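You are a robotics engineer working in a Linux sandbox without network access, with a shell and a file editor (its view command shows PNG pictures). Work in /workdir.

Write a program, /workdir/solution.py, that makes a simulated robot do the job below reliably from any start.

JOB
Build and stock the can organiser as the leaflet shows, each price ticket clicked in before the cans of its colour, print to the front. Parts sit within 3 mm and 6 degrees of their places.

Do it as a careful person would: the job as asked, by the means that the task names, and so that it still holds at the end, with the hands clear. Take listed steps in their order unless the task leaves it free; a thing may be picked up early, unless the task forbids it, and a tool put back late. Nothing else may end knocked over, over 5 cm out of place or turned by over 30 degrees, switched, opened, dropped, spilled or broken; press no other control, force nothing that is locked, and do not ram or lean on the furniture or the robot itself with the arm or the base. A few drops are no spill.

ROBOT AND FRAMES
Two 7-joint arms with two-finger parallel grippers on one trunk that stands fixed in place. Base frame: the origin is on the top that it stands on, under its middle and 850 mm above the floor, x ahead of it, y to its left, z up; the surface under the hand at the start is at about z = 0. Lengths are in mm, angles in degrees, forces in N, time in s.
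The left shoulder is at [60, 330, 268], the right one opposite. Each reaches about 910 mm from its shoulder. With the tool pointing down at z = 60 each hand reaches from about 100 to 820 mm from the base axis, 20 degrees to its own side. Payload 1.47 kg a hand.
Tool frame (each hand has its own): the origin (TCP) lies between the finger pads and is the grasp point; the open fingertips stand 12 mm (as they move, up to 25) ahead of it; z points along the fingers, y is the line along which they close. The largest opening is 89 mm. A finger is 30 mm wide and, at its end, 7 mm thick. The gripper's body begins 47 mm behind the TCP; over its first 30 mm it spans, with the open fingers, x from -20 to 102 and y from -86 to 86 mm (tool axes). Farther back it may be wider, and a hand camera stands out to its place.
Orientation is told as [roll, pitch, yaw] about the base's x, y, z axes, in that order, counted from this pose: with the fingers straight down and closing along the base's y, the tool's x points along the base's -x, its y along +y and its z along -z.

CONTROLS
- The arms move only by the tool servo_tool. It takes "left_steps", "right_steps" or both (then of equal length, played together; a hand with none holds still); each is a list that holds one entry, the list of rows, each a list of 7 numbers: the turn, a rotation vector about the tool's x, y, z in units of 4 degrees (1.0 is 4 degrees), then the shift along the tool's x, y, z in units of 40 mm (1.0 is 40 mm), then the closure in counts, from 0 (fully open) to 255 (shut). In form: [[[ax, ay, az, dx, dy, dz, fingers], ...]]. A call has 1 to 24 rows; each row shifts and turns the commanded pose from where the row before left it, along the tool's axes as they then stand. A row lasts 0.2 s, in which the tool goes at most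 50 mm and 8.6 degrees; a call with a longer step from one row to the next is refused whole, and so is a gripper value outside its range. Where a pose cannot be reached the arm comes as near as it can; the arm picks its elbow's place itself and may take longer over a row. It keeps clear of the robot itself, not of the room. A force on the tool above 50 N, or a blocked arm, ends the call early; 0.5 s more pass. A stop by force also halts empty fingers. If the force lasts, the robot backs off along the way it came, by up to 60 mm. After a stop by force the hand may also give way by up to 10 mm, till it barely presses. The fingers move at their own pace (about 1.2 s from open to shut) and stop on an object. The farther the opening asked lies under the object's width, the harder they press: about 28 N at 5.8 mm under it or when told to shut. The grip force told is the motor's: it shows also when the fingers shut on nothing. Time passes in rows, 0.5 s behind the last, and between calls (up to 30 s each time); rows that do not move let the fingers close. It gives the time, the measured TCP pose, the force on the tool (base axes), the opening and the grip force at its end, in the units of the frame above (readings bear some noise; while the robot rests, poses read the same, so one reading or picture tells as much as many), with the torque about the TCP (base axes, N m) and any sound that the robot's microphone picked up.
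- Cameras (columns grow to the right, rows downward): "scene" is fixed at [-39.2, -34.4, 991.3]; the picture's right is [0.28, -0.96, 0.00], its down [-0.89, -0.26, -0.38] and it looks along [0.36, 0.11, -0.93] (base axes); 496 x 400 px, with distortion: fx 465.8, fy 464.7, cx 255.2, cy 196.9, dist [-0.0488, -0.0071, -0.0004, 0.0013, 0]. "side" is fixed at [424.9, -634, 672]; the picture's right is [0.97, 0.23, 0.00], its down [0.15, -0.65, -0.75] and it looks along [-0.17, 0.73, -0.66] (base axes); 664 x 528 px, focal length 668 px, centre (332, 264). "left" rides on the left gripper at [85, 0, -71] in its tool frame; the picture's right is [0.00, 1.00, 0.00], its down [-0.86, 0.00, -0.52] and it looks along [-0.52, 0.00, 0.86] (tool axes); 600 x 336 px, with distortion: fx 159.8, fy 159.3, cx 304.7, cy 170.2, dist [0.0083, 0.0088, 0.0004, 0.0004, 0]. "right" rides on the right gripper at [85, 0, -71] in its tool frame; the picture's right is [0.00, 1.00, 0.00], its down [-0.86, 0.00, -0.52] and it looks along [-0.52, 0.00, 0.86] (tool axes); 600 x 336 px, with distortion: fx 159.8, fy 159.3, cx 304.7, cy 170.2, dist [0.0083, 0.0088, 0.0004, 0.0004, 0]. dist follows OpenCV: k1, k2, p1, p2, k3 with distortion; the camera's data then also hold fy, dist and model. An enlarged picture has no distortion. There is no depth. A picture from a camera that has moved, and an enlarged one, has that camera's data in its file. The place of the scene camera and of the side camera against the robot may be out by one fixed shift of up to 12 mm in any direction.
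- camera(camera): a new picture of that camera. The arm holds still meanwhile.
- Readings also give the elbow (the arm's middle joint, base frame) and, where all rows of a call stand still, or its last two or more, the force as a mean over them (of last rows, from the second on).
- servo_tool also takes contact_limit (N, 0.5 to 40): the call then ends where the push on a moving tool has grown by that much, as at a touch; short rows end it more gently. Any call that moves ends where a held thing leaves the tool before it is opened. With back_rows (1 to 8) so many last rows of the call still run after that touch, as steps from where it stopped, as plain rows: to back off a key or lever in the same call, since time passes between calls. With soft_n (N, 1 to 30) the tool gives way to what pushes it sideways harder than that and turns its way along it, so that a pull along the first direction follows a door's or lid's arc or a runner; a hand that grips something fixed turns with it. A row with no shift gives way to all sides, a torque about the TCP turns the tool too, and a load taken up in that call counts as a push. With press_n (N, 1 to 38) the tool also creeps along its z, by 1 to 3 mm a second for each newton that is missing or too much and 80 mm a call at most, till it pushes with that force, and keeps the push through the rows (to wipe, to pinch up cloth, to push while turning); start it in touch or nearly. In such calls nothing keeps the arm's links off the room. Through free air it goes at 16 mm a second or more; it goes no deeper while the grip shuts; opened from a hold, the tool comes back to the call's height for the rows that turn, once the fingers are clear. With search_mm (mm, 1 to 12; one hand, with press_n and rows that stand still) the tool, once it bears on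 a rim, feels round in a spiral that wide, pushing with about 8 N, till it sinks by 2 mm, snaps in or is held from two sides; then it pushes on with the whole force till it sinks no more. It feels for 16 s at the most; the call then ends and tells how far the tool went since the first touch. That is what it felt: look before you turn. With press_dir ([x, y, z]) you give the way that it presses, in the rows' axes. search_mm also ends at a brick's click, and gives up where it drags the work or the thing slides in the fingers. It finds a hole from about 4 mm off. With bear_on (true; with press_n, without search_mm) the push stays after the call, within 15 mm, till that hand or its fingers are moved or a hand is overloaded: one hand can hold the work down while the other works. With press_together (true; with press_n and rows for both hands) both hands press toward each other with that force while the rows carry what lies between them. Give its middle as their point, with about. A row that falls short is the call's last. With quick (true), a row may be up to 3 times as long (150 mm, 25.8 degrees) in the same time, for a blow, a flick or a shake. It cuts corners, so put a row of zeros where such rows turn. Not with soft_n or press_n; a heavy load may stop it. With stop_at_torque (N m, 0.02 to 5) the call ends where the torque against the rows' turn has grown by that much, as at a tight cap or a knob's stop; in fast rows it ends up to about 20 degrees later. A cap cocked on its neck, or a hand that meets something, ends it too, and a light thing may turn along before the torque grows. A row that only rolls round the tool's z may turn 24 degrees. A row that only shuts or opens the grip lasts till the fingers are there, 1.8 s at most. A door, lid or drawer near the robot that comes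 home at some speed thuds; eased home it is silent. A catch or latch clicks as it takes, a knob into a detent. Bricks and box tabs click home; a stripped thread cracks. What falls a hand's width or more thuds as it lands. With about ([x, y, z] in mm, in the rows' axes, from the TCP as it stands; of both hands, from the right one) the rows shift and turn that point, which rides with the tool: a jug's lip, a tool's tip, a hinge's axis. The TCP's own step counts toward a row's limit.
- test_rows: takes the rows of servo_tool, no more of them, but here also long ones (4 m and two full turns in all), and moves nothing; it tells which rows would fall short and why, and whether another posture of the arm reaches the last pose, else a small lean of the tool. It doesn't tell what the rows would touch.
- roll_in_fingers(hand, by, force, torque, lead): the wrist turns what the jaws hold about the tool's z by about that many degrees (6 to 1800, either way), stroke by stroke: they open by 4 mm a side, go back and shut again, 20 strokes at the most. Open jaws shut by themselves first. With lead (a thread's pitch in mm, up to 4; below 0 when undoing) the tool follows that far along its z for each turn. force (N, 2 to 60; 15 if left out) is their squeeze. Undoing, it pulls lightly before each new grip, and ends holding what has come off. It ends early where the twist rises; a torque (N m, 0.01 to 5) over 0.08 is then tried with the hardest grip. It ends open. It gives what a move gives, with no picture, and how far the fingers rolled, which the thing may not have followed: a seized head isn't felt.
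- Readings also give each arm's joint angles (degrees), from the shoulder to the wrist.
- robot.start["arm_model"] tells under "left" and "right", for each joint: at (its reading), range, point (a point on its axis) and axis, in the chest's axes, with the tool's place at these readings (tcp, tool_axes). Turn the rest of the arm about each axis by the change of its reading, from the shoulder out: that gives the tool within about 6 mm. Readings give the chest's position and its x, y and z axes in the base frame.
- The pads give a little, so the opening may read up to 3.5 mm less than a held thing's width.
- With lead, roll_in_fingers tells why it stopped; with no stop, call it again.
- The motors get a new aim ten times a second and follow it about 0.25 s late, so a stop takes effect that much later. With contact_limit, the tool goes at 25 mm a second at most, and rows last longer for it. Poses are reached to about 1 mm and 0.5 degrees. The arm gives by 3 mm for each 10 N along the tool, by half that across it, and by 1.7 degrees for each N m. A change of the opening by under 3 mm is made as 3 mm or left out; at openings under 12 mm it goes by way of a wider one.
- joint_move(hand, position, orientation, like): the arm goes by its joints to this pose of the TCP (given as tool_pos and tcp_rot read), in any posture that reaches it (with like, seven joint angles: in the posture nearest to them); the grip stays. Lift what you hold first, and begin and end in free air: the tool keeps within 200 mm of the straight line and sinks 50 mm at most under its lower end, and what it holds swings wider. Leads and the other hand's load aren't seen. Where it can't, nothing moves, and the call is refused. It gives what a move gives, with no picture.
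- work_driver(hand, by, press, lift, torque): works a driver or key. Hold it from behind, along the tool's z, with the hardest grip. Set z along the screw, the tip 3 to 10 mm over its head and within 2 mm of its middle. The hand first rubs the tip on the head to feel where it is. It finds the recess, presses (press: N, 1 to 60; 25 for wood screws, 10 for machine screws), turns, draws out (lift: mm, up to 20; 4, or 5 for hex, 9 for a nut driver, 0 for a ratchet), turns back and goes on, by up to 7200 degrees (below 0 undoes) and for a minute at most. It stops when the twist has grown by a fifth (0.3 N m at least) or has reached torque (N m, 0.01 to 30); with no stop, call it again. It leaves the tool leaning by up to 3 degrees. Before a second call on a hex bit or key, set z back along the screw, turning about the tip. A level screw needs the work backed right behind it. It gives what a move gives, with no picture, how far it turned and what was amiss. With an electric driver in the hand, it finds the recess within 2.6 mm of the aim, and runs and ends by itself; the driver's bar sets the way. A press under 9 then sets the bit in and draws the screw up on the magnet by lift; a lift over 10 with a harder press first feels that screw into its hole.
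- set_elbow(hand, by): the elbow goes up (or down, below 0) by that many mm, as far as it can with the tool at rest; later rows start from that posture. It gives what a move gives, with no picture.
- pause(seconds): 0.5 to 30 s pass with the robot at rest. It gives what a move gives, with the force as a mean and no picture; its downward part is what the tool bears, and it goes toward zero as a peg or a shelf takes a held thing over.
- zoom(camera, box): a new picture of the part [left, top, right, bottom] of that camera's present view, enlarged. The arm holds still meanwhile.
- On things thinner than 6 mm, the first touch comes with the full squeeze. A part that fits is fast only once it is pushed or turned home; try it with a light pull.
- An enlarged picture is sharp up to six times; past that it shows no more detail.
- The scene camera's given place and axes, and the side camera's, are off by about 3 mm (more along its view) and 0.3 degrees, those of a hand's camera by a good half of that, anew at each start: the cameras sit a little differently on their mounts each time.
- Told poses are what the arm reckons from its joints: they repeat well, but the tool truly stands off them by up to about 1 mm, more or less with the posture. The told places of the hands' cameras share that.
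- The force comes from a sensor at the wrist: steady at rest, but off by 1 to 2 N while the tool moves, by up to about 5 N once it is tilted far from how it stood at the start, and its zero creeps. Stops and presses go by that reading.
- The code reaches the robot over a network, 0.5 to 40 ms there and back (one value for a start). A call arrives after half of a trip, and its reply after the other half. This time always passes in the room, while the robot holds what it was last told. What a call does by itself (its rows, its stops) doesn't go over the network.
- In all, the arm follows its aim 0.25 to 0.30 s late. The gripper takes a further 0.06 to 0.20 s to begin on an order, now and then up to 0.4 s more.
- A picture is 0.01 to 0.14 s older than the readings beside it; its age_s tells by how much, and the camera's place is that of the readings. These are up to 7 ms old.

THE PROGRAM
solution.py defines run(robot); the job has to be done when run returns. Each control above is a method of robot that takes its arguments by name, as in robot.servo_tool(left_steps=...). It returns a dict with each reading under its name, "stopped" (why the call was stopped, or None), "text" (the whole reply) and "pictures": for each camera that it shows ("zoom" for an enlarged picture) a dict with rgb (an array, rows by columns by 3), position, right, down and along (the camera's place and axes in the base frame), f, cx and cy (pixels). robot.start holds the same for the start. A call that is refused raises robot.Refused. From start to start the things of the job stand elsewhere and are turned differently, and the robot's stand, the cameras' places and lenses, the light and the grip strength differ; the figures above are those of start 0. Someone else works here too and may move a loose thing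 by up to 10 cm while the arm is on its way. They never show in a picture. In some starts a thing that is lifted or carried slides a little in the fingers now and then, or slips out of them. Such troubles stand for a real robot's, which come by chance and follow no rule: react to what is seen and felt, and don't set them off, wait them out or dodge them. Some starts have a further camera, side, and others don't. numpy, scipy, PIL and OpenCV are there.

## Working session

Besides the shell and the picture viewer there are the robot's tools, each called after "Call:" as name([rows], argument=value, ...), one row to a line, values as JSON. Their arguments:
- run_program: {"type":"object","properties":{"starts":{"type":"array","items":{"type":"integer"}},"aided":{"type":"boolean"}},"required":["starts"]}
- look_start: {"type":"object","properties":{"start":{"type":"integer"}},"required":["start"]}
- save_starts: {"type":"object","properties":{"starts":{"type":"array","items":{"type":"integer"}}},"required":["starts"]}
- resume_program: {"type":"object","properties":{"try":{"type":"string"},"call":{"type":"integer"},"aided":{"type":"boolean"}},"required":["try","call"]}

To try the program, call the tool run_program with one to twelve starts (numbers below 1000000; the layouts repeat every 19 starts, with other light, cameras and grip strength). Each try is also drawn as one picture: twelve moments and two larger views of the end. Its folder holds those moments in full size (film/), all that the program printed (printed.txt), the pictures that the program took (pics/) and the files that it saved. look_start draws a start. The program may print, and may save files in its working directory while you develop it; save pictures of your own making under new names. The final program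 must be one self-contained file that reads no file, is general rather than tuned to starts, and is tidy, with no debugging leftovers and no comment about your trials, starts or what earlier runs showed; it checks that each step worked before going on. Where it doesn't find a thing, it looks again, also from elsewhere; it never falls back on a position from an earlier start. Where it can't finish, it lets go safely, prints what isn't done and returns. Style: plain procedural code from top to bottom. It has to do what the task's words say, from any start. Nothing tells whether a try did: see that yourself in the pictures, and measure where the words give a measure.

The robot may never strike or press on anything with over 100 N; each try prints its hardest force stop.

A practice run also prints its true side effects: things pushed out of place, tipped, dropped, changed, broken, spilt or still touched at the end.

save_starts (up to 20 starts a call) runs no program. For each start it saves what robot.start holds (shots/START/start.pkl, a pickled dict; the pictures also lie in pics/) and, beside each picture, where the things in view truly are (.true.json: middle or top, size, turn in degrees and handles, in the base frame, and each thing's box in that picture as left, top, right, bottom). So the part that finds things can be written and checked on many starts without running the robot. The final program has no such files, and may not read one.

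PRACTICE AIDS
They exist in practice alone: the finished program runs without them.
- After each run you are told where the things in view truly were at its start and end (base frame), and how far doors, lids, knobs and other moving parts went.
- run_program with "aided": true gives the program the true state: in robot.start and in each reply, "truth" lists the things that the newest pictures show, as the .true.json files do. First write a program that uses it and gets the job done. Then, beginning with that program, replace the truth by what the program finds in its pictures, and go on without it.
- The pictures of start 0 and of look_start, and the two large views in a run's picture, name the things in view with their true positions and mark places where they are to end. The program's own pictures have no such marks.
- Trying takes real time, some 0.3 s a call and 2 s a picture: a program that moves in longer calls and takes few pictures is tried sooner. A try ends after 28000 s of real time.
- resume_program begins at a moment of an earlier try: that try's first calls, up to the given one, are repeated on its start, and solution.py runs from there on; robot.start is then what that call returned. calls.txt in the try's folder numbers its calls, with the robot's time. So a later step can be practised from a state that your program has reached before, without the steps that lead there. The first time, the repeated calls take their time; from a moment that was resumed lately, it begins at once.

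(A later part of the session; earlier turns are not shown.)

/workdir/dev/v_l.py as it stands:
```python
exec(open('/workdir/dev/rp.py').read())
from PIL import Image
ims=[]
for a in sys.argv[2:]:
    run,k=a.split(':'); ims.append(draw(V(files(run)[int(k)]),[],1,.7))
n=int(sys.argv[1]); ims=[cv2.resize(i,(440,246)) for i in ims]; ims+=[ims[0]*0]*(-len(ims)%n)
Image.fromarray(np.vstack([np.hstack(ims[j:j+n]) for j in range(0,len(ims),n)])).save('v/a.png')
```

Call:
run_program(starts=[100,101,102,103,104,106,108,109,112,113,116,118])

```text
start 100: the program ran to its end; ended at 1803 s after 1079 calls; force stops 0; side effects: none; picture: runs/044_start100/film.png
truly, at the start (base frame, mm): organiser base middle [240.0, 96.0, 9.0], turned -84.0 degrees; lane divider middle [409.0, 444.0, 39.0], turned -3.0 degrees; lane divider middle [406.0, 388.0, 39.0], turned -3.0 degrees; lane divider middle [403.0, 332.0, 39.0], turned -3.0 degrees; lane divider middle [400.0, 276.0, 39.0], turned -3.0 degrees; low stop middle [259.0, 440.0, 31.0], turned -93.0 degrees; low stop middle [255.0, 368.0, 31.0], turned -93.0 degrees; low stop middle [251.0, 296.0, 31.0], turned -93.0 degrees; tall stop middle [304.0, 438.0, 49.0], turned -93.0 degrees; tall stop middle [300.0, 366.0, 49.0], turned -93.0 degrees; tall stop middle [296.0, 294.0, 49.0], turned -93.0 degrees; stout can middle [330.0, -229.0, 72.0], turned 0.0 degrees; stout can middle [430.0, -85.0, 72.0], turned -25.0 degrees; pale ale can middle [330.0, -85.0, 72.0], turned 25.0 degrees; pale ale can middle [430.0, -157.0, 72.0], turned 0.0 degrees; pilsner can middle [330.0, -157.0, 72.0], turned 50.0 degrees
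truly, at the end (base frame, mm): organiser base middle [240.0, 96.0, 9.0], turned -84.0 degrees; lane divider middle [259.0, -1.0, 41.0], turned -174.0 degrees; lane divider middle [252.0, 64.0, 41.0], turned 6.0 degrees; lane divider middle [245.0, 130.0, 41.0], turned 6.0 degrees; lane divider middle [238.0, 195.0, 41.0], turned 6.0 degrees; low stop middle [194.0, 24.0, 33.0], turned -84.0 degrees; low stop middle [187.0, 90.0, 33.0], turned -84.0 degrees; low stop middle [180.0, 156.0, 33.0], turned -84.0 degrees; tall stop middle [299.0, 169.0, 51.0], turned -84.0 degrees; tall stop middle [302.0, 102.0, 51.0], turned -84.0 degrees; tall stop middle [309.0, 37.0, 51.0], turned -84.0 degrees; stout can middle [266.0, 165.0, 74.0], turned 5.0 degrees; stout can middle [211.0, 158.0, 74.0], turned 7.0 degrees; pale ale can middle [218.0, 93.0, 74.0], turned 4.0 degrees; pale ale can middle [273.0, 99.0, 74.0], turned 5.0 degrees; pilsner can middle [225.0, 27.0, 74.0], turned 5.0 degrees
Stopped: a black ticket was not found again
Not in place: black ticket

start 101: the program ran to its end; ended at 853 s after 604 calls; force stops 0; side effects: none; picture: runs/044_start101/film.png
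truly, at the start (base frame, mm): organiser base middle [330.0, 260.0, 9.0], turned -94.0 degrees; lane divider middle [416.0, 600.0, 39.0], turned -3.0 degrees; lane divider middle [413.0, 544.0, 39.0], turned -3.0 degrees; lane divider middle [410.0, 488.0, 39.0], turned -3.0 degrees; lane divider middle [407.0, 432.0, 39.0], turned -3.0 degrees; low stop middle [266.0, 596.0, 31.0], turned -93.0 degrees; low stop middle [262.0, 524.0, 31.0], turned -93.0 degrees; low stop middle [258.0, 452.0, 31.0], turned -93.0 degrees; tall stop middle [311.0, 594.0, 49.0], turned -93.0 degrees; tall stop middle [307.0, 522.0, 49.0], turned -93.0 degrees; tall stop middle [303.0, 450.0, 49.0], turned -93.0 degrees; stout can middle [329.0, -74.0, 72.0], turned 3.0 degrees; stout can middle [420.0, 75.0, 72.0], turned -22.0 degrees; pale ale can middle [320.0, 69.0, 72.0], turned 28.0 degrees; pale ale can middle [424.0, 4.0, 72.0], turned 3.0 degrees; pilsner can middle [324.0, -2.0, 72.0], turned 53.0 degrees
truly, at the end (base frame, mm): organiser base middle [330.0, 260.0, 9.0], turned -94.0 degrees; lane divider middle [331.0, 160.0, 41.0], turned -4.0 degrees; lane divider middle [336.0, 226.0, 41.0], turned 176.0 degrees; lane divider middle [341.0, 292.0, 41.0], turned -4.0 degrees; lane divider middle [346.0, 358.0, 41.0], turned -4.0 degrees; low stop middle [272.0, 197.0, 33.0], turned -94.0 degrees; low stop middle [276.0, 263.0, 33.0], turned -94.0 degrees; low stop middle [281.0, 329.0, 33.0], turned -94.0 degrees; tall stop middle [392.0, 255.0, 51.0], turned -94.0 degrees; tall stop middle [387.0, 189.0, 51.0], turned -94.0 degrees; tall stop middle [397.0, 320.0, 51.0], turned -94.0 degrees; stout can middle [367.0, 324.0, 74.0], turned -3.0 degrees; stout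 can middle [312.0, 327.0, 74.0], turned -4.0 degrees; pale ale can middle [307.0, 261.0, 74.0], turned -5.0 degrees; pale ale can middle [361.0, 256.0, 74.0], turned -8.0 degrees; pilsner can middle [302.0, 195.0, 74.0], turned -5.0 degrees
The organiser is built and stocked.

start 102: the program ran to its end; ended at 879 s after 618 calls; force stops 0; side effects: none; picture: runs/044_start102/film.png
truly, at the start (base frame, mm): organiser base middle [316.0, 103.0, 9.0], turned -87.0 degrees; lane divider middle [358.0, 447.0, 39.0], turned 2.0 degrees; lane divider middle [360.0, 391.0, 39.0], turned 2.0 degrees; lane divider middle [362.0, 335.0, 39.0], turned 2.0 degrees; lane divider middle [365.0, 279.0, 39.0], turned 2.0 degrees; low stop middle [208.0, 429.0, 31.0], turned -88.0 degrees; low stop middle [211.0, 357.0, 31.0], turned -88.0 degrees; low stop middle [214.0, 285.0, 31.0], turned -88.0 degrees; tall stop middle [253.0, 431.0, 49.0], turned -88.0 degrees; tall stop middle [256.0, 359.0, 49.0], turned -88.0 degrees; tall stop middle [259.0, 287.0, 49.0], turned -88.0 degrees; stout can middle [280.0, -229.0, 72.0], turned 0.0 degrees; stout can middle [370.0, -77.0, 72.0], turned 81.0 degrees; pale ale can middle [272.0, -69.0, 72.0], turned -31.0 degrees; pale ale can middle [380.0, -157.0, 72.0], turned 0.0 degrees; pilsner can middle [280.0, -157.0, 72.0], turned 50.0 degrees
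truly, at the end (base frame, mm): organiser base middle [315.0, 103.0, 9.0], turned -87.0 degrees; lane divider middle [328.0, 5.0, 41.0], turned -177.0 degrees; lane divider middle [325.0, 71.0, 41.0], turned 2.0 degrees; lane divider middle [322.0, 137.0, 41.0], turned -178.0 degrees; lane divider middle [319.0, 202.0, 41.0], turned 2.0 degrees; low stop middle [264.0, 35.0, 33.0], turned 93.0 degrees; low stop middle [261.0, 101.0, 33.0], turned -87.0 degrees; low stop middle [259.0, 167.0, 33.0], turned -87.0 degrees; tall stop middle [377.0, 106.0, 51.0], turned -87.0 degrees; tall stop middle [380.0, 40.0, 51.0], turned -88.0 degrees; tall stop middle [374.0, 172.0, 51.0], turned -87.0 degrees; stout can middle [345.0, 172.0, 74.0], turned 4.0 degrees; stout can middle [290.0, 168.0, 74.0], turned 1.0 degrees; pale ale can middle [293.0, 102.0, 74.0], turned 2.0 degrees; pale ale can middle [347.0, 105.0, 74.0], turned 3.0 degrees; pilsner can middle [296.0, 37.0, 74.0], turned 0.0 degrees
The organiser is built and stocked.

start 103: the program ran to its end; ended at 1031 s after 734 calls; force stops 0; side effects: none; picture: runs/044_start103/film.png
truly, at the start (base frame, mm): organiser base middle [256.0, 259.0, 9.0], turned -87.0 degrees; lane divider middle [355.0, 591.0, 39.0], turned 0.0 degrees; lane divider middle [355.0, 535.0, 39.0], turned 0.0 degrees; lane divider middle [355.0, 479.0, 39.0], turned 0.0 degrees; lane divider middle [355.0, 423.0, 39.0], turned 0.0 degrees; low stop middle [205.0, 579.0, 31.0], turned -90.0 degrees; low stop middle [205.0, 507.0, 31.0], turned -90.0 degrees; low stop middle [205.0, 435.0, 31.0], turned -90.0 degrees; tall stop middle [250.0, 579.0, 49.0], turned -90.0 degrees; tall stop middle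 [250.0, 507.0, 49.0], turned -90.0 degrees; tall stop middle [250.0, 435.0, 49.0], turned -90.0 degrees; stout can middle [280.0, -79.0, 72.0], turned 0.0 degrees; stout can middle [380.0, 65.0, 72.0], turned -25.0 degrees; pale ale can middle [267.0, 82.0, 72.0], turned -157.0 degrees; pale ale can middle [380.0, -7.0, 72.0], turned 0.0 degrees; pilsner can middle [280.0, -7.0, 72.0], turned 50.0 degrees
truly, at the end (base frame, mm): organiser base middle [346.0, 259.0, 9.0], turned -89.0 degrees; lane divider middle [357.0, 160.0, 41.0], turned 1.0 degrees; lane divider middle [355.0, 226.0, 41.0], turned -179.0 degrees; lane divider middle [353.0, 292.0, 41.0], turned -179.0 degrees; lane divider middle [352.0, 359.0, 41.0], turned 1.0 degrees; low stop middle [294.0, 192.0, 33.0], turned -89.0 degrees; low stop middle [292.0, 258.0, 33.0], turned -89.0 degrees; low stop middle [290.0, 323.0, 33.0], turned -89.0 degrees; tall stop middle [408.0, 261.0, 51.0], turned -89.0 degrees; tall stop middle [410.0, 195.0, 51.0], turned -89.0 degrees; tall stop middle [406.0, 326.0, 51.0], turned -89.0 degrees; stout can middle [376.0, 325.0, 74.0], turned 1.0 degrees; stout can middle [321.0, 324.0, 74.0], turned 1.0 degrees; pale ale can middle [322.0, 258.0, 74.0], turned 3.0 degrees; pale ale can middle [378.0, 259.0, 74.0], turned 3.0 degrees; pilsner can middle [325.0, 192.0, 74.0], turned 0.0 degrees
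The organiser is built and stocked.

start 104: the simulator could not run this start; take another

start 106: the program ran to its end; ended at 1807 s after 1089 calls; force stops 0; side effects: none; picture: runs/044_start106/film.png
truly, at the start (base frame, mm): organiser base middle [326.0, 107.0, 9.0], turned -93.0 degrees; lane divider middle [390.0, 439.0, 39.0], turned -1.0 degrees; lane divider middle [389.0, 383.0, 39.0], turned -1.0 degrees; lane divider middle [388.0, 327.0, 39.0], turned -1.0 degrees; lane divider middle [386.0, 271.0, 39.0], turned -1.0 degrees; low stop middle [240.0, 431.0, 31.0], turned -91.0 degrees; low stop middle [238.0, 359.0, 31.0], turned -91.0 degrees; low stop middle [237.0, 287.0, 31.0], turned -91.0 degrees; tall stop middle [285.0, 430.0, 49.0], turned -91.0 degrees; tall stop middle [283.0, 358.0, 49.0], turned -91.0 degrees; tall stop middle [282.0, 286.0, 49.0], turned -91.0 degrees; stout can middle [330.0, -226.0, 72.0], turned -1.0 degrees; stout can middle [434.0, -85.0, 72.0], turned -26.0 degrees; pale ale can middle [334.0, -82.0, 72.0], turned 24.0 degrees; pale ale can middle [432.0, -157.0, 72.0], turned -1.0 degrees; pilsner can middle [332.0, -154.0, 72.0], turned 49.0 degrees
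truly, at the end (base frame, mm): organiser base middle [326.0, 107.0, 9.0], turned -93.0 degrees; lane divider middle [333.0, 73.0, 41.0], turned 177.0 degrees; lane divider middle [329.0, 5.0, 41.0], turned -3.0 degrees; lane divider middle [337.0, 139.0, 41.0], turned -3.0 degrees; lane divider middle [341.0, 205.0, 41.0], turned -3.0 degrees; low stop middle [269.0, 44.0, 33.0], turned 86.0 degrees; low stop middle [273.0, 110.0, 33.0], turned -93.0 degrees; low stop middle [277.0, 176.0, 33.0], turned -92.0 degrees; tall stop middle [389.0, 103.0, 51.0], turned -93.0 degrees; tall stop middle [385.0, 37.0, 51.0], turned -93.0 degrees; tall stop middle [393.0, 168.0, 51.0], turned -93.0 degrees; stout can middle [363.0, 170.0, 74.0], turned -5.0 degrees; stout can middle [307.0, 173.0, 74.0], turned -3.0 degrees; pale ale can middle [304.0, 108.0, 74.0], turned -1.0 degrees; pale ale can middle [358.0, 105.0, 74.0], turned 3.0 degrees; pilsner can middle [299.0, 42.0, 74.0], turned -4.0 degrees
Stopped: a black ticket was not found again
Not in place: black ticket

start 108: the program ran to its end; ended at 1748 s after 1069 calls; force stops 0; side effects: none; picture: runs/044_start108/film.png
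truly, at the start (base frame, mm): organiser base middle [254.0, 233.0, 9.0], turned 8.0 degrees; lane divider middle [355.0, 591.0, 39.0], turned 0.0 degrees; lane divider middle [355.0, 535.0, 39.0], turned 0.0 degrees; lane divider middle [355.0, 479.0, 39.0], turned 0.0 degrees; lane divider middle [355.0, 423.0, 39.0], turned 0.0 degrees; low stop middle [205.0, 579.0, 31.0], turned -90.0 degrees; low stop middle [205.0, 507.0, 31.0], turned -90.0 degrees; low stop middle [205.0, 435.0, 31.0], turned -90.0 degrees; tall stop middle [250.0, 579.0, 49.0], turned -90.0 degrees; tall stop middle [250.0, 507.0, 49.0], turned -90.0 degrees; tall stop middle [250.0, 435.0, 49.0], turned -90.0 degrees; stout can middle [280.0, -79.0, 72.0], turned 0.0 degrees; stout can middle [380.0, 65.0, 72.0], turned -25.0 degrees; pale ale can middle [280.0, 65.0, 72.0], turned 25.0 degrees; pale ale can middle [380.0, -7.0, 72.0], turned 0.0 degrees; pilsner can middle [280.0, -7.0, 72.0], turned 50.0 degrees
truly, at the end (base frame, mm): organiser base middle [254.0, 233.0, 9.0], turned 8.0 degrees; lane divider middle [351.0, 254.0, 41.0], turned -83.0 degrees; lane divider middle [285.0, 246.0, 41.0], turned -83.0 degrees; lane divider middle [220.0, 237.0, 41.0], turned -82.0 degrees; lane divider middle [155.0, 228.0, 41.0], turned 98.0 degrees; low stop middle [327.0, 188.0, 33.0], turned -172.0 degrees; low stop middle [261.0, 179.0, 33.0], turned -173.0 degrees; low stop middle [196.0, 170.0, 33.0], turned -172.0 degrees; tall stop middle [245.0, 294.0, 51.0], turned 8.0 degrees; tall stop middle [311.0, 303.0, 51.0], turned -172.0 degrees; tall stop middle [181.0, 286.0, 51.0], turned -172.0 degrees; stout can middle [185.0, 256.0, 74.0], turned 98.0 degrees; stout can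 middle [192.0, 201.0, 74.0], turned 95.0 degrees; pale ale can middle [258.0, 209.0, 74.0], turned 97.0 degrees; pale ale can middle [250.0, 264.0, 74.0], turned 97.0 degrees; pilsner can middle [324.0, 218.0, 74.0], turned 95.0 degrees
Stopped: a black ticket was not found again
Not in place: black ticket

start 109: the program ran to its end; ended at 869 s after 538 calls; force stops 0; side effects: none; picture: runs/044_start109/film.png
truly, at the start (base frame, mm): organiser base middle [334.0, 101.0, 9.0], turned -91.0 degrees; lane divider middle [355.0, 441.0, 39.0], turned 0.0 degrees; lane divider middle [355.0, 385.0, 39.0], turned 0.0 degrees; lane divider middle [355.0, 329.0, 39.0], turned 0.0 degrees; lane divider middle [355.0, 273.0, 39.0], turned 0.0 degrees; low stop middle [205.0, 429.0, 31.0], turned -90.0 degrees; low stop middle [205.0, 357.0, 31.0], turned -90.0 degrees; low stop middle [205.0, 285.0, 31.0], turned -90.0 degrees; tall stop middle [250.0, 429.0, 49.0], turned -90.0 degrees; tall stop middle [250.0, 357.0, 49.0], turned -90.0 degrees; tall stop middle [250.0, 285.0, 49.0], turned -90.0 degrees; stout can middle [280.0, -229.0, 72.0], turned 0.0 degrees; stout can middle [397.0, -86.0, 72.0], turned -103.0 degrees; pale ale can middle [290.0, -68.0, 72.0], turned -82.0 degrees; pale ale can middle [380.0, -157.0, 72.0], turned 0.0 degrees; pilsner can middle [280.0, -157.0, 72.0], turned 50.0 degrees
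truly, at the end (base frame, mm): organiser base middle [334.0, 101.0, 9.0], turned -91.0 degrees; lane divider middle [355.0, 441.0, 39.0], turned 0.0 degrees; lane divider middle [355.0, 385.0, 39.0], turned 0.0 degrees; lane divider middle [355.0, 329.0, 39.0], turned 0.0 degrees; lane divider middle [355.0, 274.0, 39.0], turned 0.0 degrees; low stop middle [503.0, -312.0, 2.0], turned -126.0 degrees; low stop middle [279.0, 37.0, 33.0], turned -91.0 degrees; low stop middle [280.0, 103.0, 33.0], turned -91.0 degrees; tall stop middle [450.0, 168.0, 12.0], turned -1.0 degrees; tall stop middle [378.0, 71.0, 20.0], turned -147.0 degrees; tall stop middle [398.0, 230.0, 43.0], turned 87.0 degrees; stout can middle [280.0, -229.0, 72.0], turned 0.0 degrees; stout can middle [341.0, -54.0, 43.0], turned -167.0 degrees; pale ale can middle [290.0, -68.0, 72.0], turned -82.0 degrees; pale ale can middle [380.0, -157.0, 72.0], turned 0.0 degrees; pilsner can middle [280.0, -157.0, 72.0], turned 50.0 degrees
Stopped: the left arm cannot get out of the way: the arm took another posture
Not in place: green low stop, white divider, white divider, white divider, white divider, orange can, blue can, black can, orange can, blue can, black can, blue ticket, orange ticket, black ticket

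start 112: the program ran to its end; ended at 954 s after 670 calls; force stops 0; side effects: none; picture: runs/044_start112/film.png
truly, at the start (base frame, mm): organiser base middle [286.0, 256.0, 9.0], turned -90.0 degrees; lane divider middle [355.0, 591.0, 39.0], turned 0.0 degrees; lane divider middle [355.0, 535.0, 39.0], turned 0.0 degrees; lane divider middle [355.0, 479.0, 39.0], turned 0.0 degrees; lane divider middle [355.0, 423.0, 39.0], turned 0.0 degrees; low stop middle [205.0, 579.0, 31.0], turned -90.0 degrees; low stop middle [205.0, 507.0, 31.0], turned -90.0 degrees; low stop middle [205.0, 435.0, 31.0], turned -90.0 degrees; tall stop middle [250.0, 579.0, 49.0], turned -90.0 degrees; tall stop middle [250.0, 507.0, 49.0], turned -90.0 degrees; tall stop middle [250.0, 435.0, 49.0], turned -90.0 degrees; stout can middle [273.0, -70.0, 72.0], turned -4.0 degrees; stout can middle [383.0, 67.0, 72.0], turned -29.0 degrees; pale ale can middle [283.0, 74.0, 72.0], turned 21.0 degrees; pale ale can middle [378.0, -5.0, 72.0], turned -4.0 degrees; pilsner can middle [278.0, 2.0, 72.0], turned 46.0 degrees
truly, at the end (base frame, mm): organiser base middle [331.0, 256.0, 9.0], turned -91.0 degrees; lane divider middle [337.0, 157.0, 41.0], turned 179.0 degrees; lane divider middle [339.0, 223.0, 41.0], turned -1.0 degrees; lane divider middle [339.0, 289.0, 41.0], turned -1.0 degrees; lane divider middle [340.0, 355.0, 41.0], turned -1.0 degrees; low stop middle [276.0, 191.0, 33.0], turned -91.0 degrees; low stop middle [277.0, 257.0, 33.0], turned 89.0 degrees; low stop middle [278.0, 322.0, 33.0], turned 89.0 degrees; tall stop middle [393.0, 255.0, 51.0], turned -91.0 degrees; tall stop middle [392.0, 189.0, 51.0], turned -91.0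 degrees; tall stop middle [394.0, 321.0, 51.0], turned -91.0 degrees; stout can middle [364.0, 321.0, 74.0], turned 1.0 degrees; stout can middle [309.0, 323.0, 74.0], turned 0.0 degrees; pale ale can middle [308.0, 256.0, 74.0], turned 0.0 degrees; pale ale can middle [363.0, 256.0, 74.0], turned -1.0 degrees; pilsner can middle [306.0, 191.0, 74.0], turned 0.0 degrees
The organiser is built and stocked.

start 113: the program ran to its end; ended at 942 s after 624 calls; force stops 0; side effects: none; picture: runs/044_start113/film.png
truly, at the start (base frame, mm): organiser base middle [233.0, 45.0, 9.0], turned 167.0 degrees; lane divider middle [363.0, 394.0, 39.0], turned -5.0 degrees; lane divider middle [358.0, 339.0, 39.0], turned -5.0 degrees; lane divider middle [353.0, 283.0, 39.0], turned -5.0 degrees; lane divider middle [348.0, 227.0, 39.0], turned -5.0 degrees; low stop middle [213.0, 396.0, 31.0], turned -95.0 degrees; low stop middle [206.0, 324.0, 31.0], turned -95.0 degrees; low stop middle [200.0, 252.0, 31.0], turned -95.0 degrees; tall stop middle [258.0, 392.0, 49.0], turned -95.0 degrees; tall stop middle [251.0, 320.0, 49.0], turned -95.0 degrees; tall stop middle [245.0, 248.0, 49.0], turned -95.0 degrees; stout can middle [278.0, -274.0, 72.0], turned -2.0 degrees; stout can middle [383.0, -134.0, 72.0], turned -27.0 degrees; pale ale can middle [283.0, -130.0, 72.0], turned 23.0 degrees; pale ale can middle [381.0, -205.0, 72.0], turned -2.0 degrees; pilsner can middle [281.0, -202.0, 72.0], turned 48.0 degrees
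truly, at the end (base frame, mm): organiser base middle [233.0, 45.0, 9.0], turned 167.0 degrees; lane divider middle [132.0, 59.0, 41.0], turned -103.0 degrees; lane divider middle [199.0, 44.0, 41.0], turned -103.0 degrees; lane divider middle [263.0, 30.0, 41.0], turned -103.0 degrees; lane divider middle [328.0, 15.0, 41.0], turned -103.0 degrees; low stop middle [181.0, 112.0, 33.0], turned -13.0 degrees; low stop middle [245.0, 98.0, 33.0], turned -13.0 degrees; low stop middle [310.0, 83.0, 33.0], turned 167.0 degrees; tall stop middle [219.0, -16.0, 51.0], turned -13.0 degrees; tall stop middle [154.0, -1.0, 51.0], turned -13.0 degrees; tall stop middle [284.0, -30.0, 51.0], turned 167.0 degrees; stout can middle [290.0, -1.0, 74.0], turned -103.0 degrees; stout can middle [303.0, 53.0, 74.0], turned -103.0 degrees; pale ale can middle [238.0, 69.0, 74.0], turned -105.0 degrees; pale ale can middle [226.0, 14.0, 74.0], turned -103.0 degrees; pilsner can middle [173.0, 83.0, 74.0], turned -100.0 degrees
The organiser is built and stocked.

start 116: the program ran to its end; ended at 1061 s after 695 calls; force stops 0; side effects: none; picture: runs/044_start116/film.png
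truly, at the start (base frame, mm): organiser base middle [252.0, 72.0, 9.0], turned 175.0 degrees; lane divider middle [354.0, 394.0, 39.0], turned 3.0 degrees; lane divider middle [357.0, 338.0, 39.0], turned 3.0 degrees; lane divider middle [360.0, 282.0, 39.0], turned 3.0 degrees; lane divider middle [363.0, 227.0, 39.0], turned 3.0 degrees; low stop middle [205.0, 375.0, 31.0], turned -87.0 degrees; low stop middle [208.0, 303.0, 31.0], turned -87.0 degrees; low stop middle [212.0, 231.0, 31.0], turned -87.0 degrees; tall stop middle [250.0, 377.0, 49.0], turned -87.0 degrees; tall stop middle [253.0, 305.0, 49.0], turned -87.0 degrees; tall stop middle [257.0, 233.0, 49.0], turned -87.0 degrees; stout can middle [280.0, -279.0, 72.0], turned 0.0 degrees; stout can middle [380.0, -135.0, 72.0], turned -25.0 degrees; pale ale can middle [280.0, -135.0, 72.0], turned 25.0 degrees; pale ale can middle [380.0, -207.0, 72.0], turned 0.0 degrees; pilsner can middle [280.0, -207.0, 72.0], turned 50.0 degrees
truly, at the end (base frame, mm): organiser base middle [252.0, 72.0, 9.0], turned 175.0 degrees; lane divider middle [153.0, 72.0, 41.0], turned -95.0 degrees; lane divider middle [219.0, 67.0, 41.0], turned -95.0 degrees; lane divider middle [285.0, 61.0, 41.0], turned 85.0 degrees; lane divider middle [351.0, 56.0, 41.0], turned 85.0 degrees; low stop middle [191.0, 132.0, 33.0], turned -5.0 degrees; low stop middle [257.0, 127.0, 33.0], turned 175.0 degrees; low stop middle [322.0, 121.0, 33.0], turned 175.0 degrees; tall stop middle [247.0, 10.0, 51.0], turned -5.0 degrees; tall stop middle [181.0, 16.0, 51.0], turned -5.0 degrees; tall stop middle [313.0, 5.0, 51.0], turned 175.0 degrees; stout can middle [316.0, 36.0, 74.0], turned -96.0 degrees; stout can middle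 [321.0, 91.0, 74.0], turned -95.0 degrees; pale ale can middle [255.0, 96.0, 74.0], turned -95.0 degrees; pale ale can middle [249.0, 41.0, 74.0], turned -94.0 degrees; pilsner can middle [188.0, 102.0, 74.0], turned -93.0 degrees
The organiser is built and stocked.

start 118: the program ran to its end; ended at 900 s after 632 calls; force stops 0; side effects: none; picture: runs/044_start118/film.png
truly, at the start (base frame, mm): organiser base middle [259.0, 265.0, 9.0], turned -88.0 degrees; lane divider middle [355.0, 591.0, 39.0], turned 0.0 degrees; lane divider middle [355.0, 535.0, 39.0], turned 0.0 degrees; lane divider middle [355.0, 479.0, 39.0], turned 0.0 degrees; lane divider middle [355.0, 423.0, 39.0], turned 0.0 degrees; low stop middle [205.0, 579.0, 31.0], turned -90.0 degrees; low stop middle [205.0, 507.0, 31.0], turned -90.0 degrees; low stop middle [205.0, 435.0, 31.0], turned -90.0 degrees; tall stop middle [250.0, 579.0, 49.0], turned -90.0 degrees; tall stop middle [250.0, 507.0, 49.0], turned -90.0 degrees; tall stop middle [250.0, 435.0, 49.0], turned -90.0 degrees; stout can middle [280.0, -79.0, 72.0], turned 0.0 degrees; stout can middle [364.0, 76.0, 72.0], turned -8.0 degrees; pale ale can middle [280.0, 65.0, 72.0], turned 25.0 degrees; pale ale can middle [380.0, -7.0, 72.0], turned 0.0 degrees; pilsner can middle [280.0, -7.0, 72.0], turned 50.0 degrees
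truly, at the end (base frame, mm): organiser base middle [329.0, 265.0, 9.0], turned -88.0 degrees; lane divider middle [341.0, 166.0, 41.0], turned -178.0 degrees; lane divider middle [338.0, 232.0, 41.0], turned -178.0 degrees; lane divider middle [336.0, 298.0, 41.0], turned 2.0 degrees; lane divider middle [334.0, 364.0, 41.0], turned 2.0 degrees; low stop middle [278.0, 197.0, 33.0], turned -88.0 degrees; low stop middle [275.0, 262.0, 33.0], turned -88.0 degrees; low stop middle [273.0, 329.0, 33.0], turned -88.0 degrees; tall stop middle [391.0, 267.0, 51.0], turned -88.0 degrees; tall stop middle [394.0, 201.0, 51.0], turned -88.0 degrees; tall stop middle [389.0, 332.0, 51.0], turned -88.0 degrees; stout can middle [358.0, 332.0, 74.0], turned 5.0 degrees; stout can middle [304.0, 330.0, 74.0], turned 1.0 degrees; pale ale can middle [306.0, 263.0, 74.0], turned 1.0 degrees; pale ale can middle [362.0, 266.0, 74.0], turned 4.0 degrees; pilsner can middle [308.0, 198.0, 74.0], turned 4.0 degrees
The organiser is built and stocked.
```

```bash
cd /workdir; grep -v "~\|confirm\|calib" runs/044_start109/log.txt | awk '/ 3 low stop/{f=1} f' | cut -c1-200 | head -150
```

```text
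 139 #114 v26 3 low stop green right lean 15 cost 21.0  None
 160 #125 v27   seen <205.6 427.9 16.0|-90.0> 1.0 (0.12 0.11) 0.11 
 174 #132 v27 STOP joint_move stopped (right hand): the held thing left the tool; the commanded pose is now the measured one
 174 #132 v27 HEARD thud
 174 #132 v27 SLIPPED OUT (thud)
 174 #132 v27 LOST low stop green <205.6 427.9 16.0|-90.0> (280.4 38.6 128.4) (thud)
 186 #140 v28 sheet <169.4 -261.2 5.0|3.1> 1.0 0.94
 201 #152 v32 spotted low stop green <392.7 130.2 12.8|89.2> (0.21 0.23) tilt 9.8  ((0.21 0.23) (0.22 0.21) (0.22 0.20) (0.19 0.15) (0.12 0.11) (0.10 0.07) (0.11 0.06) (0.08 0.05))
 221 #164 v36 spotted low stop green <234.8 238.9 13.8|-90.1> (0.78 0.62) tilt 88.8  ((0.78 0.62) (0.77 0.62) (0.77 0.62) (0.77 0.62) (0.77 0.62) (0.51 0.52) (0.43 0.46) (0.41 0.42))
 221 #164 v36 3 low stop green left lean (fallen 29.3 2 50 6.9 5) cost 55.9  None
 233 #168 v37   seen <235.5 239.3 13.6|-90.2> 0.81 (0.82 0.11) 88.9 
 237 #170 v37   reached -1.7 (0.00 -0.60 1.7)
 243 #176 v38   in hand (0.84 1.5) 0.82 was  now  89.0 89.3 (0.82 0.73 0.72 0.72 0.72 0.30 0.08 0.25 0.03 0.21 -0.10 0.20 0.18)
 243 #176 v38 NO DELIVERY None
 243 #176 v38   hand-over options 73 (9.8 13.3 13.5)
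 243 #176 v38   meeting 0.54 <447.0 -38.2 372.9|-176.6> (21.3 -11.9 0.07 107.5 45.3 71.1 17.7) (10.1 -10.8 -9.7 112.3 57.2 89.1 83.7)
 251 #179 v38 STOP joint_move stopped (left hand): the held thing left the tool; the commanded pose is now the measured one
 251 #179 v38 HEARD thud
 251 #179 v38 SLIPPED OUT (thud thud)
 251 #179 v38 LOST low stop green <235.5 239.3 13.6|-90.2> (445.2 13.6 416.3) (thud thud)
 266 #191 v42 spotted low stop green <492.8 93.7 21.0|-91.5> (0.49 0.51) tilt 33.5  ((0.49 0.51) (0.49 0.46) (0.30 0.31) (0.30 0.20) (0.20 0.20) (0.23 0.06) (0.17 0.04) (0.00 0.00))
 266 #191 v42 3 low stop green right lean 0 cost 21.5  None
 289 #202 v43   seen <205.8 355.8 16.0|-90.1> 1.0 (0.17 0.09) 0.07 
 301 #210 v44   load 
 306 #212 v44   down -0.10 0 (-0.50 -0.40 0.70) ()
 310 #216 v45   seen <279.7 35.2 18.0|-90.6> 1.0 (0.84 0.19) 0.03 
 310 #216 v45   check <-0.4 0.7 0.0|0.2> 0.85 0.77
 310 #216 v45 4 low stop green right lean 0 cost 8.5  None
 315 #221 v46   seen <205.8 283.5 16.0|-90.2> 1.0 (0.33 0.10) 0.05 
 324 #228 v47   load 
 329 #230 v47   down 0.10 0 (-0.40 -0.40 0.90) ()
 333 #234 v48   seen <280.0 100.6 18.0|-90.5> 1.0 (0.16 0.34) 0.26 
 333 #234 v48   check <0.0 0.2 0.0|0.2> 0.26 0.35
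 333 #234 v48   drag path pushing ((0 0) (0 -12) (0 -24) (0 -36) (0 -48) (0 -60) (0 -72) (0 -84) (0 -96) (0 -108) (0 -120) (0 -132) (0 -144) (0 -156) (0 -168) (0 -180) (0 -192) (0 -204) (0 -216) (0 -2
 333 #234 v48   drag path pushing ((0 0) (0 -12) (0 -24) (0 -36) (0 -48) (0 -60) (0 -72) (0 -84) (0 -96) (0 -108) (0 -120) (0 -132) (0 -144) (0 -156) (0 -168) (0 -180) (0 -192) (0 -204) (0 -216) (0 -2
 333 #234 v48   drag path pushing ((0 0) (0 12) (0 24) (0 36) (0 48) (0 60) (0 72) (0 84) (0 96) (-12 108) (-12 120) (-12 132) (-12 144) (-12 156) (-12 168) (-12 180) (-12 192) (-12 204) (-12 216) (-1
 333 #234 v48   drag path pushing ((0 0) (0 -12) (0 -24) (0 -36) (0 -48) (0 -60) (0 -72) (0 -84) (0 -96) (0 -108) (0 -120) (0 -132) (0 -144) (0 -156) (0 -168) (0 -180) (0 -192) (0 -204) (0 -216) (0 -2
 333 #234 v48   drag path pushing ((0 0) (0 12) (0 24) (0 36) (0 48) (0 60) (0 72) (0 84) (0 96) (-12 108) (-12 120) (-12 132) (-12 144) (-12 156) (-12 168) (-12 180) (-12 192) (-12 204) (-12 216) (-1
 333 #234 v48   drag path drawing ((0 0) (0 -12) (0 -24) (0 -36) (0 -48) (0 -60) (0 -72) (0 -84) (0 -96) (0 -108) (0 -120) (0 -132) (0 -144) (0 -156) (0 -168) (0 -180) (0 -192) (0 -204) (0 -216) (0 -2
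 333 #234 v48   drag path drawing ((0 0) (0 -12) (0 -24) (0 -36) (0 -48) (0 -60) (0 -72) (0 -84) (0 -96) (0 -108) (0 -120) (0 -132) (0 -144) (0 -156) (0 -168) (0 -180) (0 -192) (0 -204) (0 -216) (0 -2
 333 #234 v48   drag path drawing ((0 0) (0 12) (0 24) (0 36) (0 48) (0 60) (0 72) (0 84) (0 96) (-12 108) (-12 120) (-12 132) (-12 144) (-12 156) (-12 168) (-12 180) (-12 192) (-12 204) (-12 216) (-1
 333 #234 v48   drag path drawing ((0 0) (0 -12) (0 -24) (0 -36) (0 -48) (0 -60) (0 -72) (0 -84) (0 -96) (0 -108) (0 -120) (0 -132) (0 -144) (0 -156) (0 -168) (0 -180) (0 -192) (0 -204) (0 -216) (0 -2
 333 #234 v48   drag path drawing ((0 0) (0 12) (0 24) (0 36) (0 48) (0 60) (0 72) (0 84) (0 96) (-12 108) (-12 120) (-12 132) (-12 144) (-12 156) (-12 168) (-12 180) (-12 192) (-12 204) (-12 216) (-1
 333 #234 v48   drag path pushing ((0 0) (0 12) (0 24) (0 36) (0 48) (0 60) (0 72) (0 84) (0 96) (-12 108) (-12 120) (-12 132) (-12 144) (-12 156) (-12 168) (-12 180) (-12 192) (-12 204) (0 216) (12 2
 333 #234 v48   drag path pushing ((0 0) (0 12) (0 24) (0 36) (0 48) (0 60) (0 72) (0 84) (0 96) (-12 108) (-12 120) (-12 132) (-12 144) (-12 156) (-12 168) (-12 180) (-12 192) (0 204) (12 216) (24 22
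 333 #234 v48   drag path pushing ((0 0) (0 -12) (0 -24) (0 -36) (0 -48) (0 -60) (0 -72) (0 -84) (0 -96) (0 -108) (0 -120) (0 -132) (0 -144) (0 -156) (0 -168) (0 -180) (0 -192) (0 -204) (12 -216) (24 
 333 #234 v48   drag path pushing ((0 0) (0 12) (0 24) (0 36) (0 48) (0 60) (0 72) (0 84) (0 96) (-12 108) (-12 120) (-12 132) (-12 144) (-12 156) (-12 168) (-12 180) (-12 192) (-12 204) (-12 216) (-1
 333 #234 v48   drag path pushing ((0 0) (0 -12) (0 -24) (0 -36) (0 -48) (0 -60) (0 -72) (0 -84) (0 -96) (0 -108) (0 -120) (0 -132) (0 -144) (0 -156) (0 -168) (0 -180) (0 -192) (0 -204) (0 -216) (0 -2
 333 #234 v48   drag path pushing ((0 0) (0 -12) (0 -24) (0 -36) (0 -48) (0 -60) (0 -72) (0 -84) (0 -96) (0 -108) (0 -120) (0 -132) (0 -144) (0 -156) (0 -168) (0 -180) (0 -192) (0 -204) (0 -216) (0 -2
 333 #234 v48   drag path drawing ((0 0) (0 12) (0 24) (0 36) (0 48) (0 60) (0 72) (0 84) (0 96) (-12 108) (-12 120) (-12 132) (-12 144) (-12 156) (-12 168) (-12 180) (-12 192) (-12 204) (0 216) (12 2
 333 #234 v48 5 low stop green right lean drawing cost 13.8 TIGHT None
 366 #239 v49   seen None 0.17 False False 
 373 #241 v49   on the part -13.4 (-2.9 -1.2 1.6)
 375 #242 v49    pressed {'press_n': 8, 'bear_on': True} (490.7 90.9 62.4) (-3.0 -1.4 1.4) ()
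 379 #245 v49 STOP servo_tool stopped in row 3 (right hand): the arm was blocked (forearm on something outside); the commanded pose is now t
 381 #246 v49 STOP servo_tool stopped in row 6 (right hand): the arm was blocked (forearm on something outside); the commanded pose is now t
 383 #247 v49 STOP servo_tool stopped in row 7 (right hand): the arm was blocked (forearm on something outside); the commanded pose is now t
 386 #248 v49 STOP servo_tool stopped in row 11 (right hand): the arm was blocked (forearm on something outside); the commanded pose is now 
 388 #249 v49   dragged (-1.2 89.4 -37.8) (-2.0 -1.4 -0.40)
 391 #251 v49 LOST low stop green <492.8 93.7 21.0|-91.5> (493.6 194.0 -0.14) ()
 414 #268 v53 spotted low stop green <492.8 93.7 21.0|-91.5> (0.00 0.00) tilt 33.5  ((0.00 0.00) (0.00 0.00))
 435 #283 v57 spotted low stop green <492.8 93.7 21.0|-91.5> (0.00 0.00) tilt 33.5  ((0.00 0.00) (0.00 0.00))
 455 #296 v61 spotted low stop green <407.2 242.8 28.3|86.6> (0.23 0.24) tilt 6.7  ((0.23 0.24) (0.00 0.00) (0.00 0.00))
 475 #309 v65 spotted low stop green <424.4 192.4 20.3|89.3> (0.30 0.15) tilt 11.3  ((0.30 0.15) (0.11 0.10) (0.15 0.00) (0.00 0.00) (0.00 0.00))
 495 #322 v69 spotted low stop green <423.5 165.9 20.5|89.6> (0.40 0.25) tilt 7.8  ((0.40 0.25) (0.27 0.22) (0.25 0.22) (0.32 0.02) (0.29 0.03) (0.16 0.13) (0.27 0.00) (0.24 0.00))
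 516 #334 v73 spotted low stop green <387.6 207.8 30.6|88.2> (0.26 0.25) tilt 8.6  ((0.26 0.25) (0.24 0.26) (0.18 0.18) (0.22 0.13) (0.15 0.02) (0.14 0.00) (0.06 0.00) (0.00 0.00))
 539 #348 v77 spotted low stop green <493.0 92.1 60.1|171.3> (0.15 0.05) tilt 174.4  ((0.15 0.05) (0.10 0.00) (0.06 0.00) (0.06 0.00))
 559 #360 v81 spotted low stop green <325.7 -68.7 12.7|108.8> (0.21 0.16) tilt 13.5  ((0.21 0.16) (0.15 0.14) (0.13 0.12) (0.14 0.10) (0.16 0.06) (0.11 0.08) (0.17 0.00))
 581 #373 v85 spotted low stop green <284.7 150.7 22.2|79.2> (0.23 0.20) tilt 8.6  ((0.23 0.20) (0.22 0.18) (0.29 0.07) (0.19 0.12) (0.17 0.05) (0.13 0.02) (0.14 0.01) (0.00 0.00))
 601 #382 v87 spotted low stop green <362.4 361.2 27.1|86.5> (0.00 0.00) tilt 109.2  ((0.00 0.00) (0.00 0.00) (0.00 0.00) (0.00 0.00) (0.00 0.00) (0.00 0.00) (0.00 0.00) (0.00 0.00))
 619 #395 v91 spotted low stop green <367.4 253.2 26.0|0.1> (0.11 0.00) tilt 16.9  ((0.11 0.00) (0.08 0.00) (0.07 0.00) (0.06 0.00) (0.05 0.00) (0.05 0.00) (0.00 0.00) (0.00 0.00))
 638 #406 v94 spotted low stop green <354.1 399.2 29.3|-167.4> (0.00 0.00) tilt 89.8  ((0.00 0.00) (0.00 0.00) (0.00 0.00) (0.00 0.00) (0.00 0.00) (0.00 0.00) (0.00 0.00) (0.00 0.00))
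 657 #419 v98 spotted low stop green <277.3 8.7 23.5|94.6> (0.25 0.25) tilt 9.8  ((0.25 0.25) (0.19 0.22) (0.20 0.16) (0.22 0.12) (0.18 0.01) (0.16 0.00) (0.14 0.01) (0.10 0.04))
 688 #437 v102 spotted low stop green <512.4 -294.9 52.8|143.1> (0.23 0.09) tilt 172.4  ((0.23 0.09) (0.15 0.16) (0.17 0.13) (0.17 0.12) (0.16 0.12) (0.15 0.12) (0.12 0.10) (0.10 0.10))
 709 #449 v106 spotted low stop green <314.0 -68.9 27.5|110.0> (0.22 0.21) tilt 15.5  ((0.22 0.21) (0.19 0.18) (0.15 0.12) (0.14 0.11) (0.11 0.11) (0.07 0.04) (0.03 0.02) (0.00 0.00))
 730 #463 v109 spotted low stop green <327.7 368.5 36.1|57.3> (0.00 0.00) tilt 92.8  ((0.00 0.00) (0.00 0.00) (0.00 0.00) (0.00 0.00) (0.00 0.00) (0.00 0.00) (0.00 0.00) (0.00 0.00))
 749 #476 v113 spotted low stop green <242.0 158.1 15.9|89.0> (0.35 0.15) tilt 6.0  ((0.35 0.15) (0.28 0.18) (0.28 0.17) (0.18 0.12) (0.18 0.12) (0.16 0.11) (0.05 0.00) (0.00 0.00))
 761 #482 v115 spotted low stop green <127.8 301.5 10.6|87.9> (0.00 0.00) tilt 92.8  ((0.00 0.00) (0.00 0.00) (0.00 0.00) (0.00 0.00) (0.00 0.00) (0.00 0.00) (0.00 0.00) (0.00 0.00))
 789 #499 v119 spotted low stop green <324.0 -69.1 27.8|100.8> (0.20 0.17) tilt 5.0  ((0.20 0.17) (0.21 0.12) (0.16 0.14) (0.13 0.04) (0.05 0.04) (0.06 0.02) (0.06 0.02) (0.07 0.01))
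 817 #516 v123 spotted low stop green <241.5 85.6 16.0|90.8> (0.28 0.18) tilt 15.3  ((0.28 0.18) (0.29 0.13) (0.20 0.18) (0.24 0.01) (0.14 0.00) (0.06 0.00) (0.05 0.00) (0.00 0.00))
 817 #516 v123 NO WAY left (68.1 -33.5 8.2 144.9 4.9 68.2 133.0) (-100.0 -72.9 5.6 161.9 5.3 90.9 51.7)
 817 #516 v123 NO WAY left (68.1 -33.5 8.2 144.9 4.9 68.2 133.0) (-101.4 -73.0 6.4 161.8 6.1 91.1 50.5)
 840 #522 v124 REFUSED left (-45.0 -98.1 -9.6 153.0 -16.3 107.7 -5.9) it found no way there; nothing moved
 840 #522 v124 REFUSED left (-46.2 -97.9 -9.1 153.1 -15.8 107.5 -6.9) it found no way there; nothing moved
 840 #522 v124 REFUSED left (-46.8 -97.8 -8.8 153.1 -15.5 107.3 -7.4) it found no way there; nothing moved
 854 #530 v126 spotted low stop green <100.5 565.2 16.8|93.1> (0.12 0.06) tilt 5.1  ((0.12 0.06) (0.16 0.00) (0.00 0.00) (0.00 0.00) (0.00 0.00) (0.00 0.00) (0.00 0.00) (0.00 0.00))
 863 #532 v126 TROUBLE Traceback (most recent call last):
  File "solution.py", line 2573, in run
    do_job(cell)
  File "solution.py", line 2529, in do_job
    build(cell, sum(kind in PLATES for kind, *_ in LEAFLET))
  File "solution.py", line 2524, in build
    try_step(cell, step)
  File "solution.py", line 2491, in try_step
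    drag(cell, plan)
  File "solution.py", line 2155, in drag
    find_again(cell, part, before + (end - start)[:3, 3])
  File "solution.py", line 1983, in find_again
    views = [view for _, view in islice(views_over(cell, middle, (260, 260, 40), height, -30), 4)]
  File "solution.py", line 1786, in views_over
    if hover(cell, hand, poses):
  File "solution.py", line 1144, in hover
    take_turn(cell, hand)
  File "solution.py", line 1129, in take_turn
    raise RuntimeError(f"the {other(hand)} arm cannot get out of the way: {stopped}")
RuntimeError: the left arm cannot get out of the way: the arm took another posture

 869 #535 v126 end 930.5
```

```bash
cd /workdir && python3 dev/v_l.py 3 044_start109:39 044_start109:40 044_start109:41 044_start109:42 044_start109:48 044_start109:49 044_start109:50 044_start109:51 044_start109:52; grep -A1 "^#24[0-8] " runs/044_start109/replies.txt | cut -c1-260 | grep -v "^--" | head -20; grep -i "leant" runs/044_start109/replies.txt | cut -c1-200 | head -3
```

```text
#240 servo_tool {'right_steps': [[[3.126519331673896e-16, 1.4197799057705731e-15, 1.617686192301535e-14, 0.0, 2.842170943040401e-15, 1.0658141036401502e-15, 255], [-6.154784321352909e-17, -2.925384231843193e-16, 1.2888354737845203e-16, 0.42316850971030484, 4.7
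t: 370.4
#241 servo_tool {'right_steps': [[[-1.5386960803382273e-17, -7.313460579607982e-17, 3.222088684461301e-17, 0.060261338408113006, 1.1842378929335003e-16, 0.07181666654240419, 255], [-1.5386960803382273e-17, -7.313460579607982e-17, 3.222088684461301e-17, 0.06026
t: 373.4
#242 servo_tool {'right_steps': [[[0.0, 0.0, 0.0, 0.0, 0.0, 0.0, 255], [0.0, 0.0, 0.0, 0.0, 0.0, 0.0, 255], [0.0, 0.0, 0.0, 0.0, 0.0, 0.0, 255], [0.0, 0.0, 0.0, 0.0, 0.0, 0.0, 255], [0.0, 0.0, 0.0, 0.0, 0.0, 0.0, 255]]], 'press_dir': [0.6467897795104597, 0.003
t: 374.9
#243 servo_tool {'right_steps': [[[-1.0992371082095531e-16, 5.111546977786639e-17, -2.813087697129358e-17, -0.033254763978429955, 0.024794691966864946, 0.027916731954281338, 255], [-1.0992371082095531e-16, 5.111546977786639e-17, -2.813087697129358e-17, -0.0332
t: 376.7
#244 servo_tool {'right_steps': [[[-1.0992371082095531e-16, 5.111546977786639e-17, -2.813087697129358e-17, -0.033254763978429955, 0.024794691966864946, 0.02791673195428146, 255], [-1.0992371082095531e-16, 5.111546977786639e-17, -2.813087697129358e-17, -0.03325
t: 378.4
#245 servo_tool {'right_steps': [[[-1.0992371082095531e-16, 5.111546977786639e-17, -2.813087697129358e-17, -0.033254763978429955, 0.024794691966864707, 0.027916731954281338, 255], [-1.0992371082095531e-16, 5.111546977786639e-17, -2.813087697129358e-17, -0.0332
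t: 379.4
#246 servo_tool {'right_steps': [[[-0.009688166373030263, 0.025113455921343876, 0.009156556065012618, -0.042485763450160315, 0.022353934126196455, -0.011283116901647716, 255], [-0.009688166373030263, 0.025113455921343876, 0.009156556065012618, -0.0424516284718
t: 380.9
#247 servo_tool {'right_steps': [[[-0.014262738948582664, 0.04647253513439254, 0.017974612096393772, -0.03681479807089654, 0.029790719435105473, -0.004502820728639115, 255], [-0.014262738948582664, 0.04647253513439254, 0.017974612096393772, -0.0367626284975513
t: 382.8
#248 servo_tool {'right_steps': [[[-0.011422655831474766, 0.07086256649270585, 0.02430467145288536, -0.033007559976812734, 0.0320067579195712, -0.0039383474472698245, 255], [-0.011422655831474766, 0.07086256649270585, 0.02430467145288536, -0.032933377178227086
t: 385.7
the right forearm leant on something, up to 31 N
the right forearm leant on something, up to 57 N
the right forearm leant on something, up to 59 N
```

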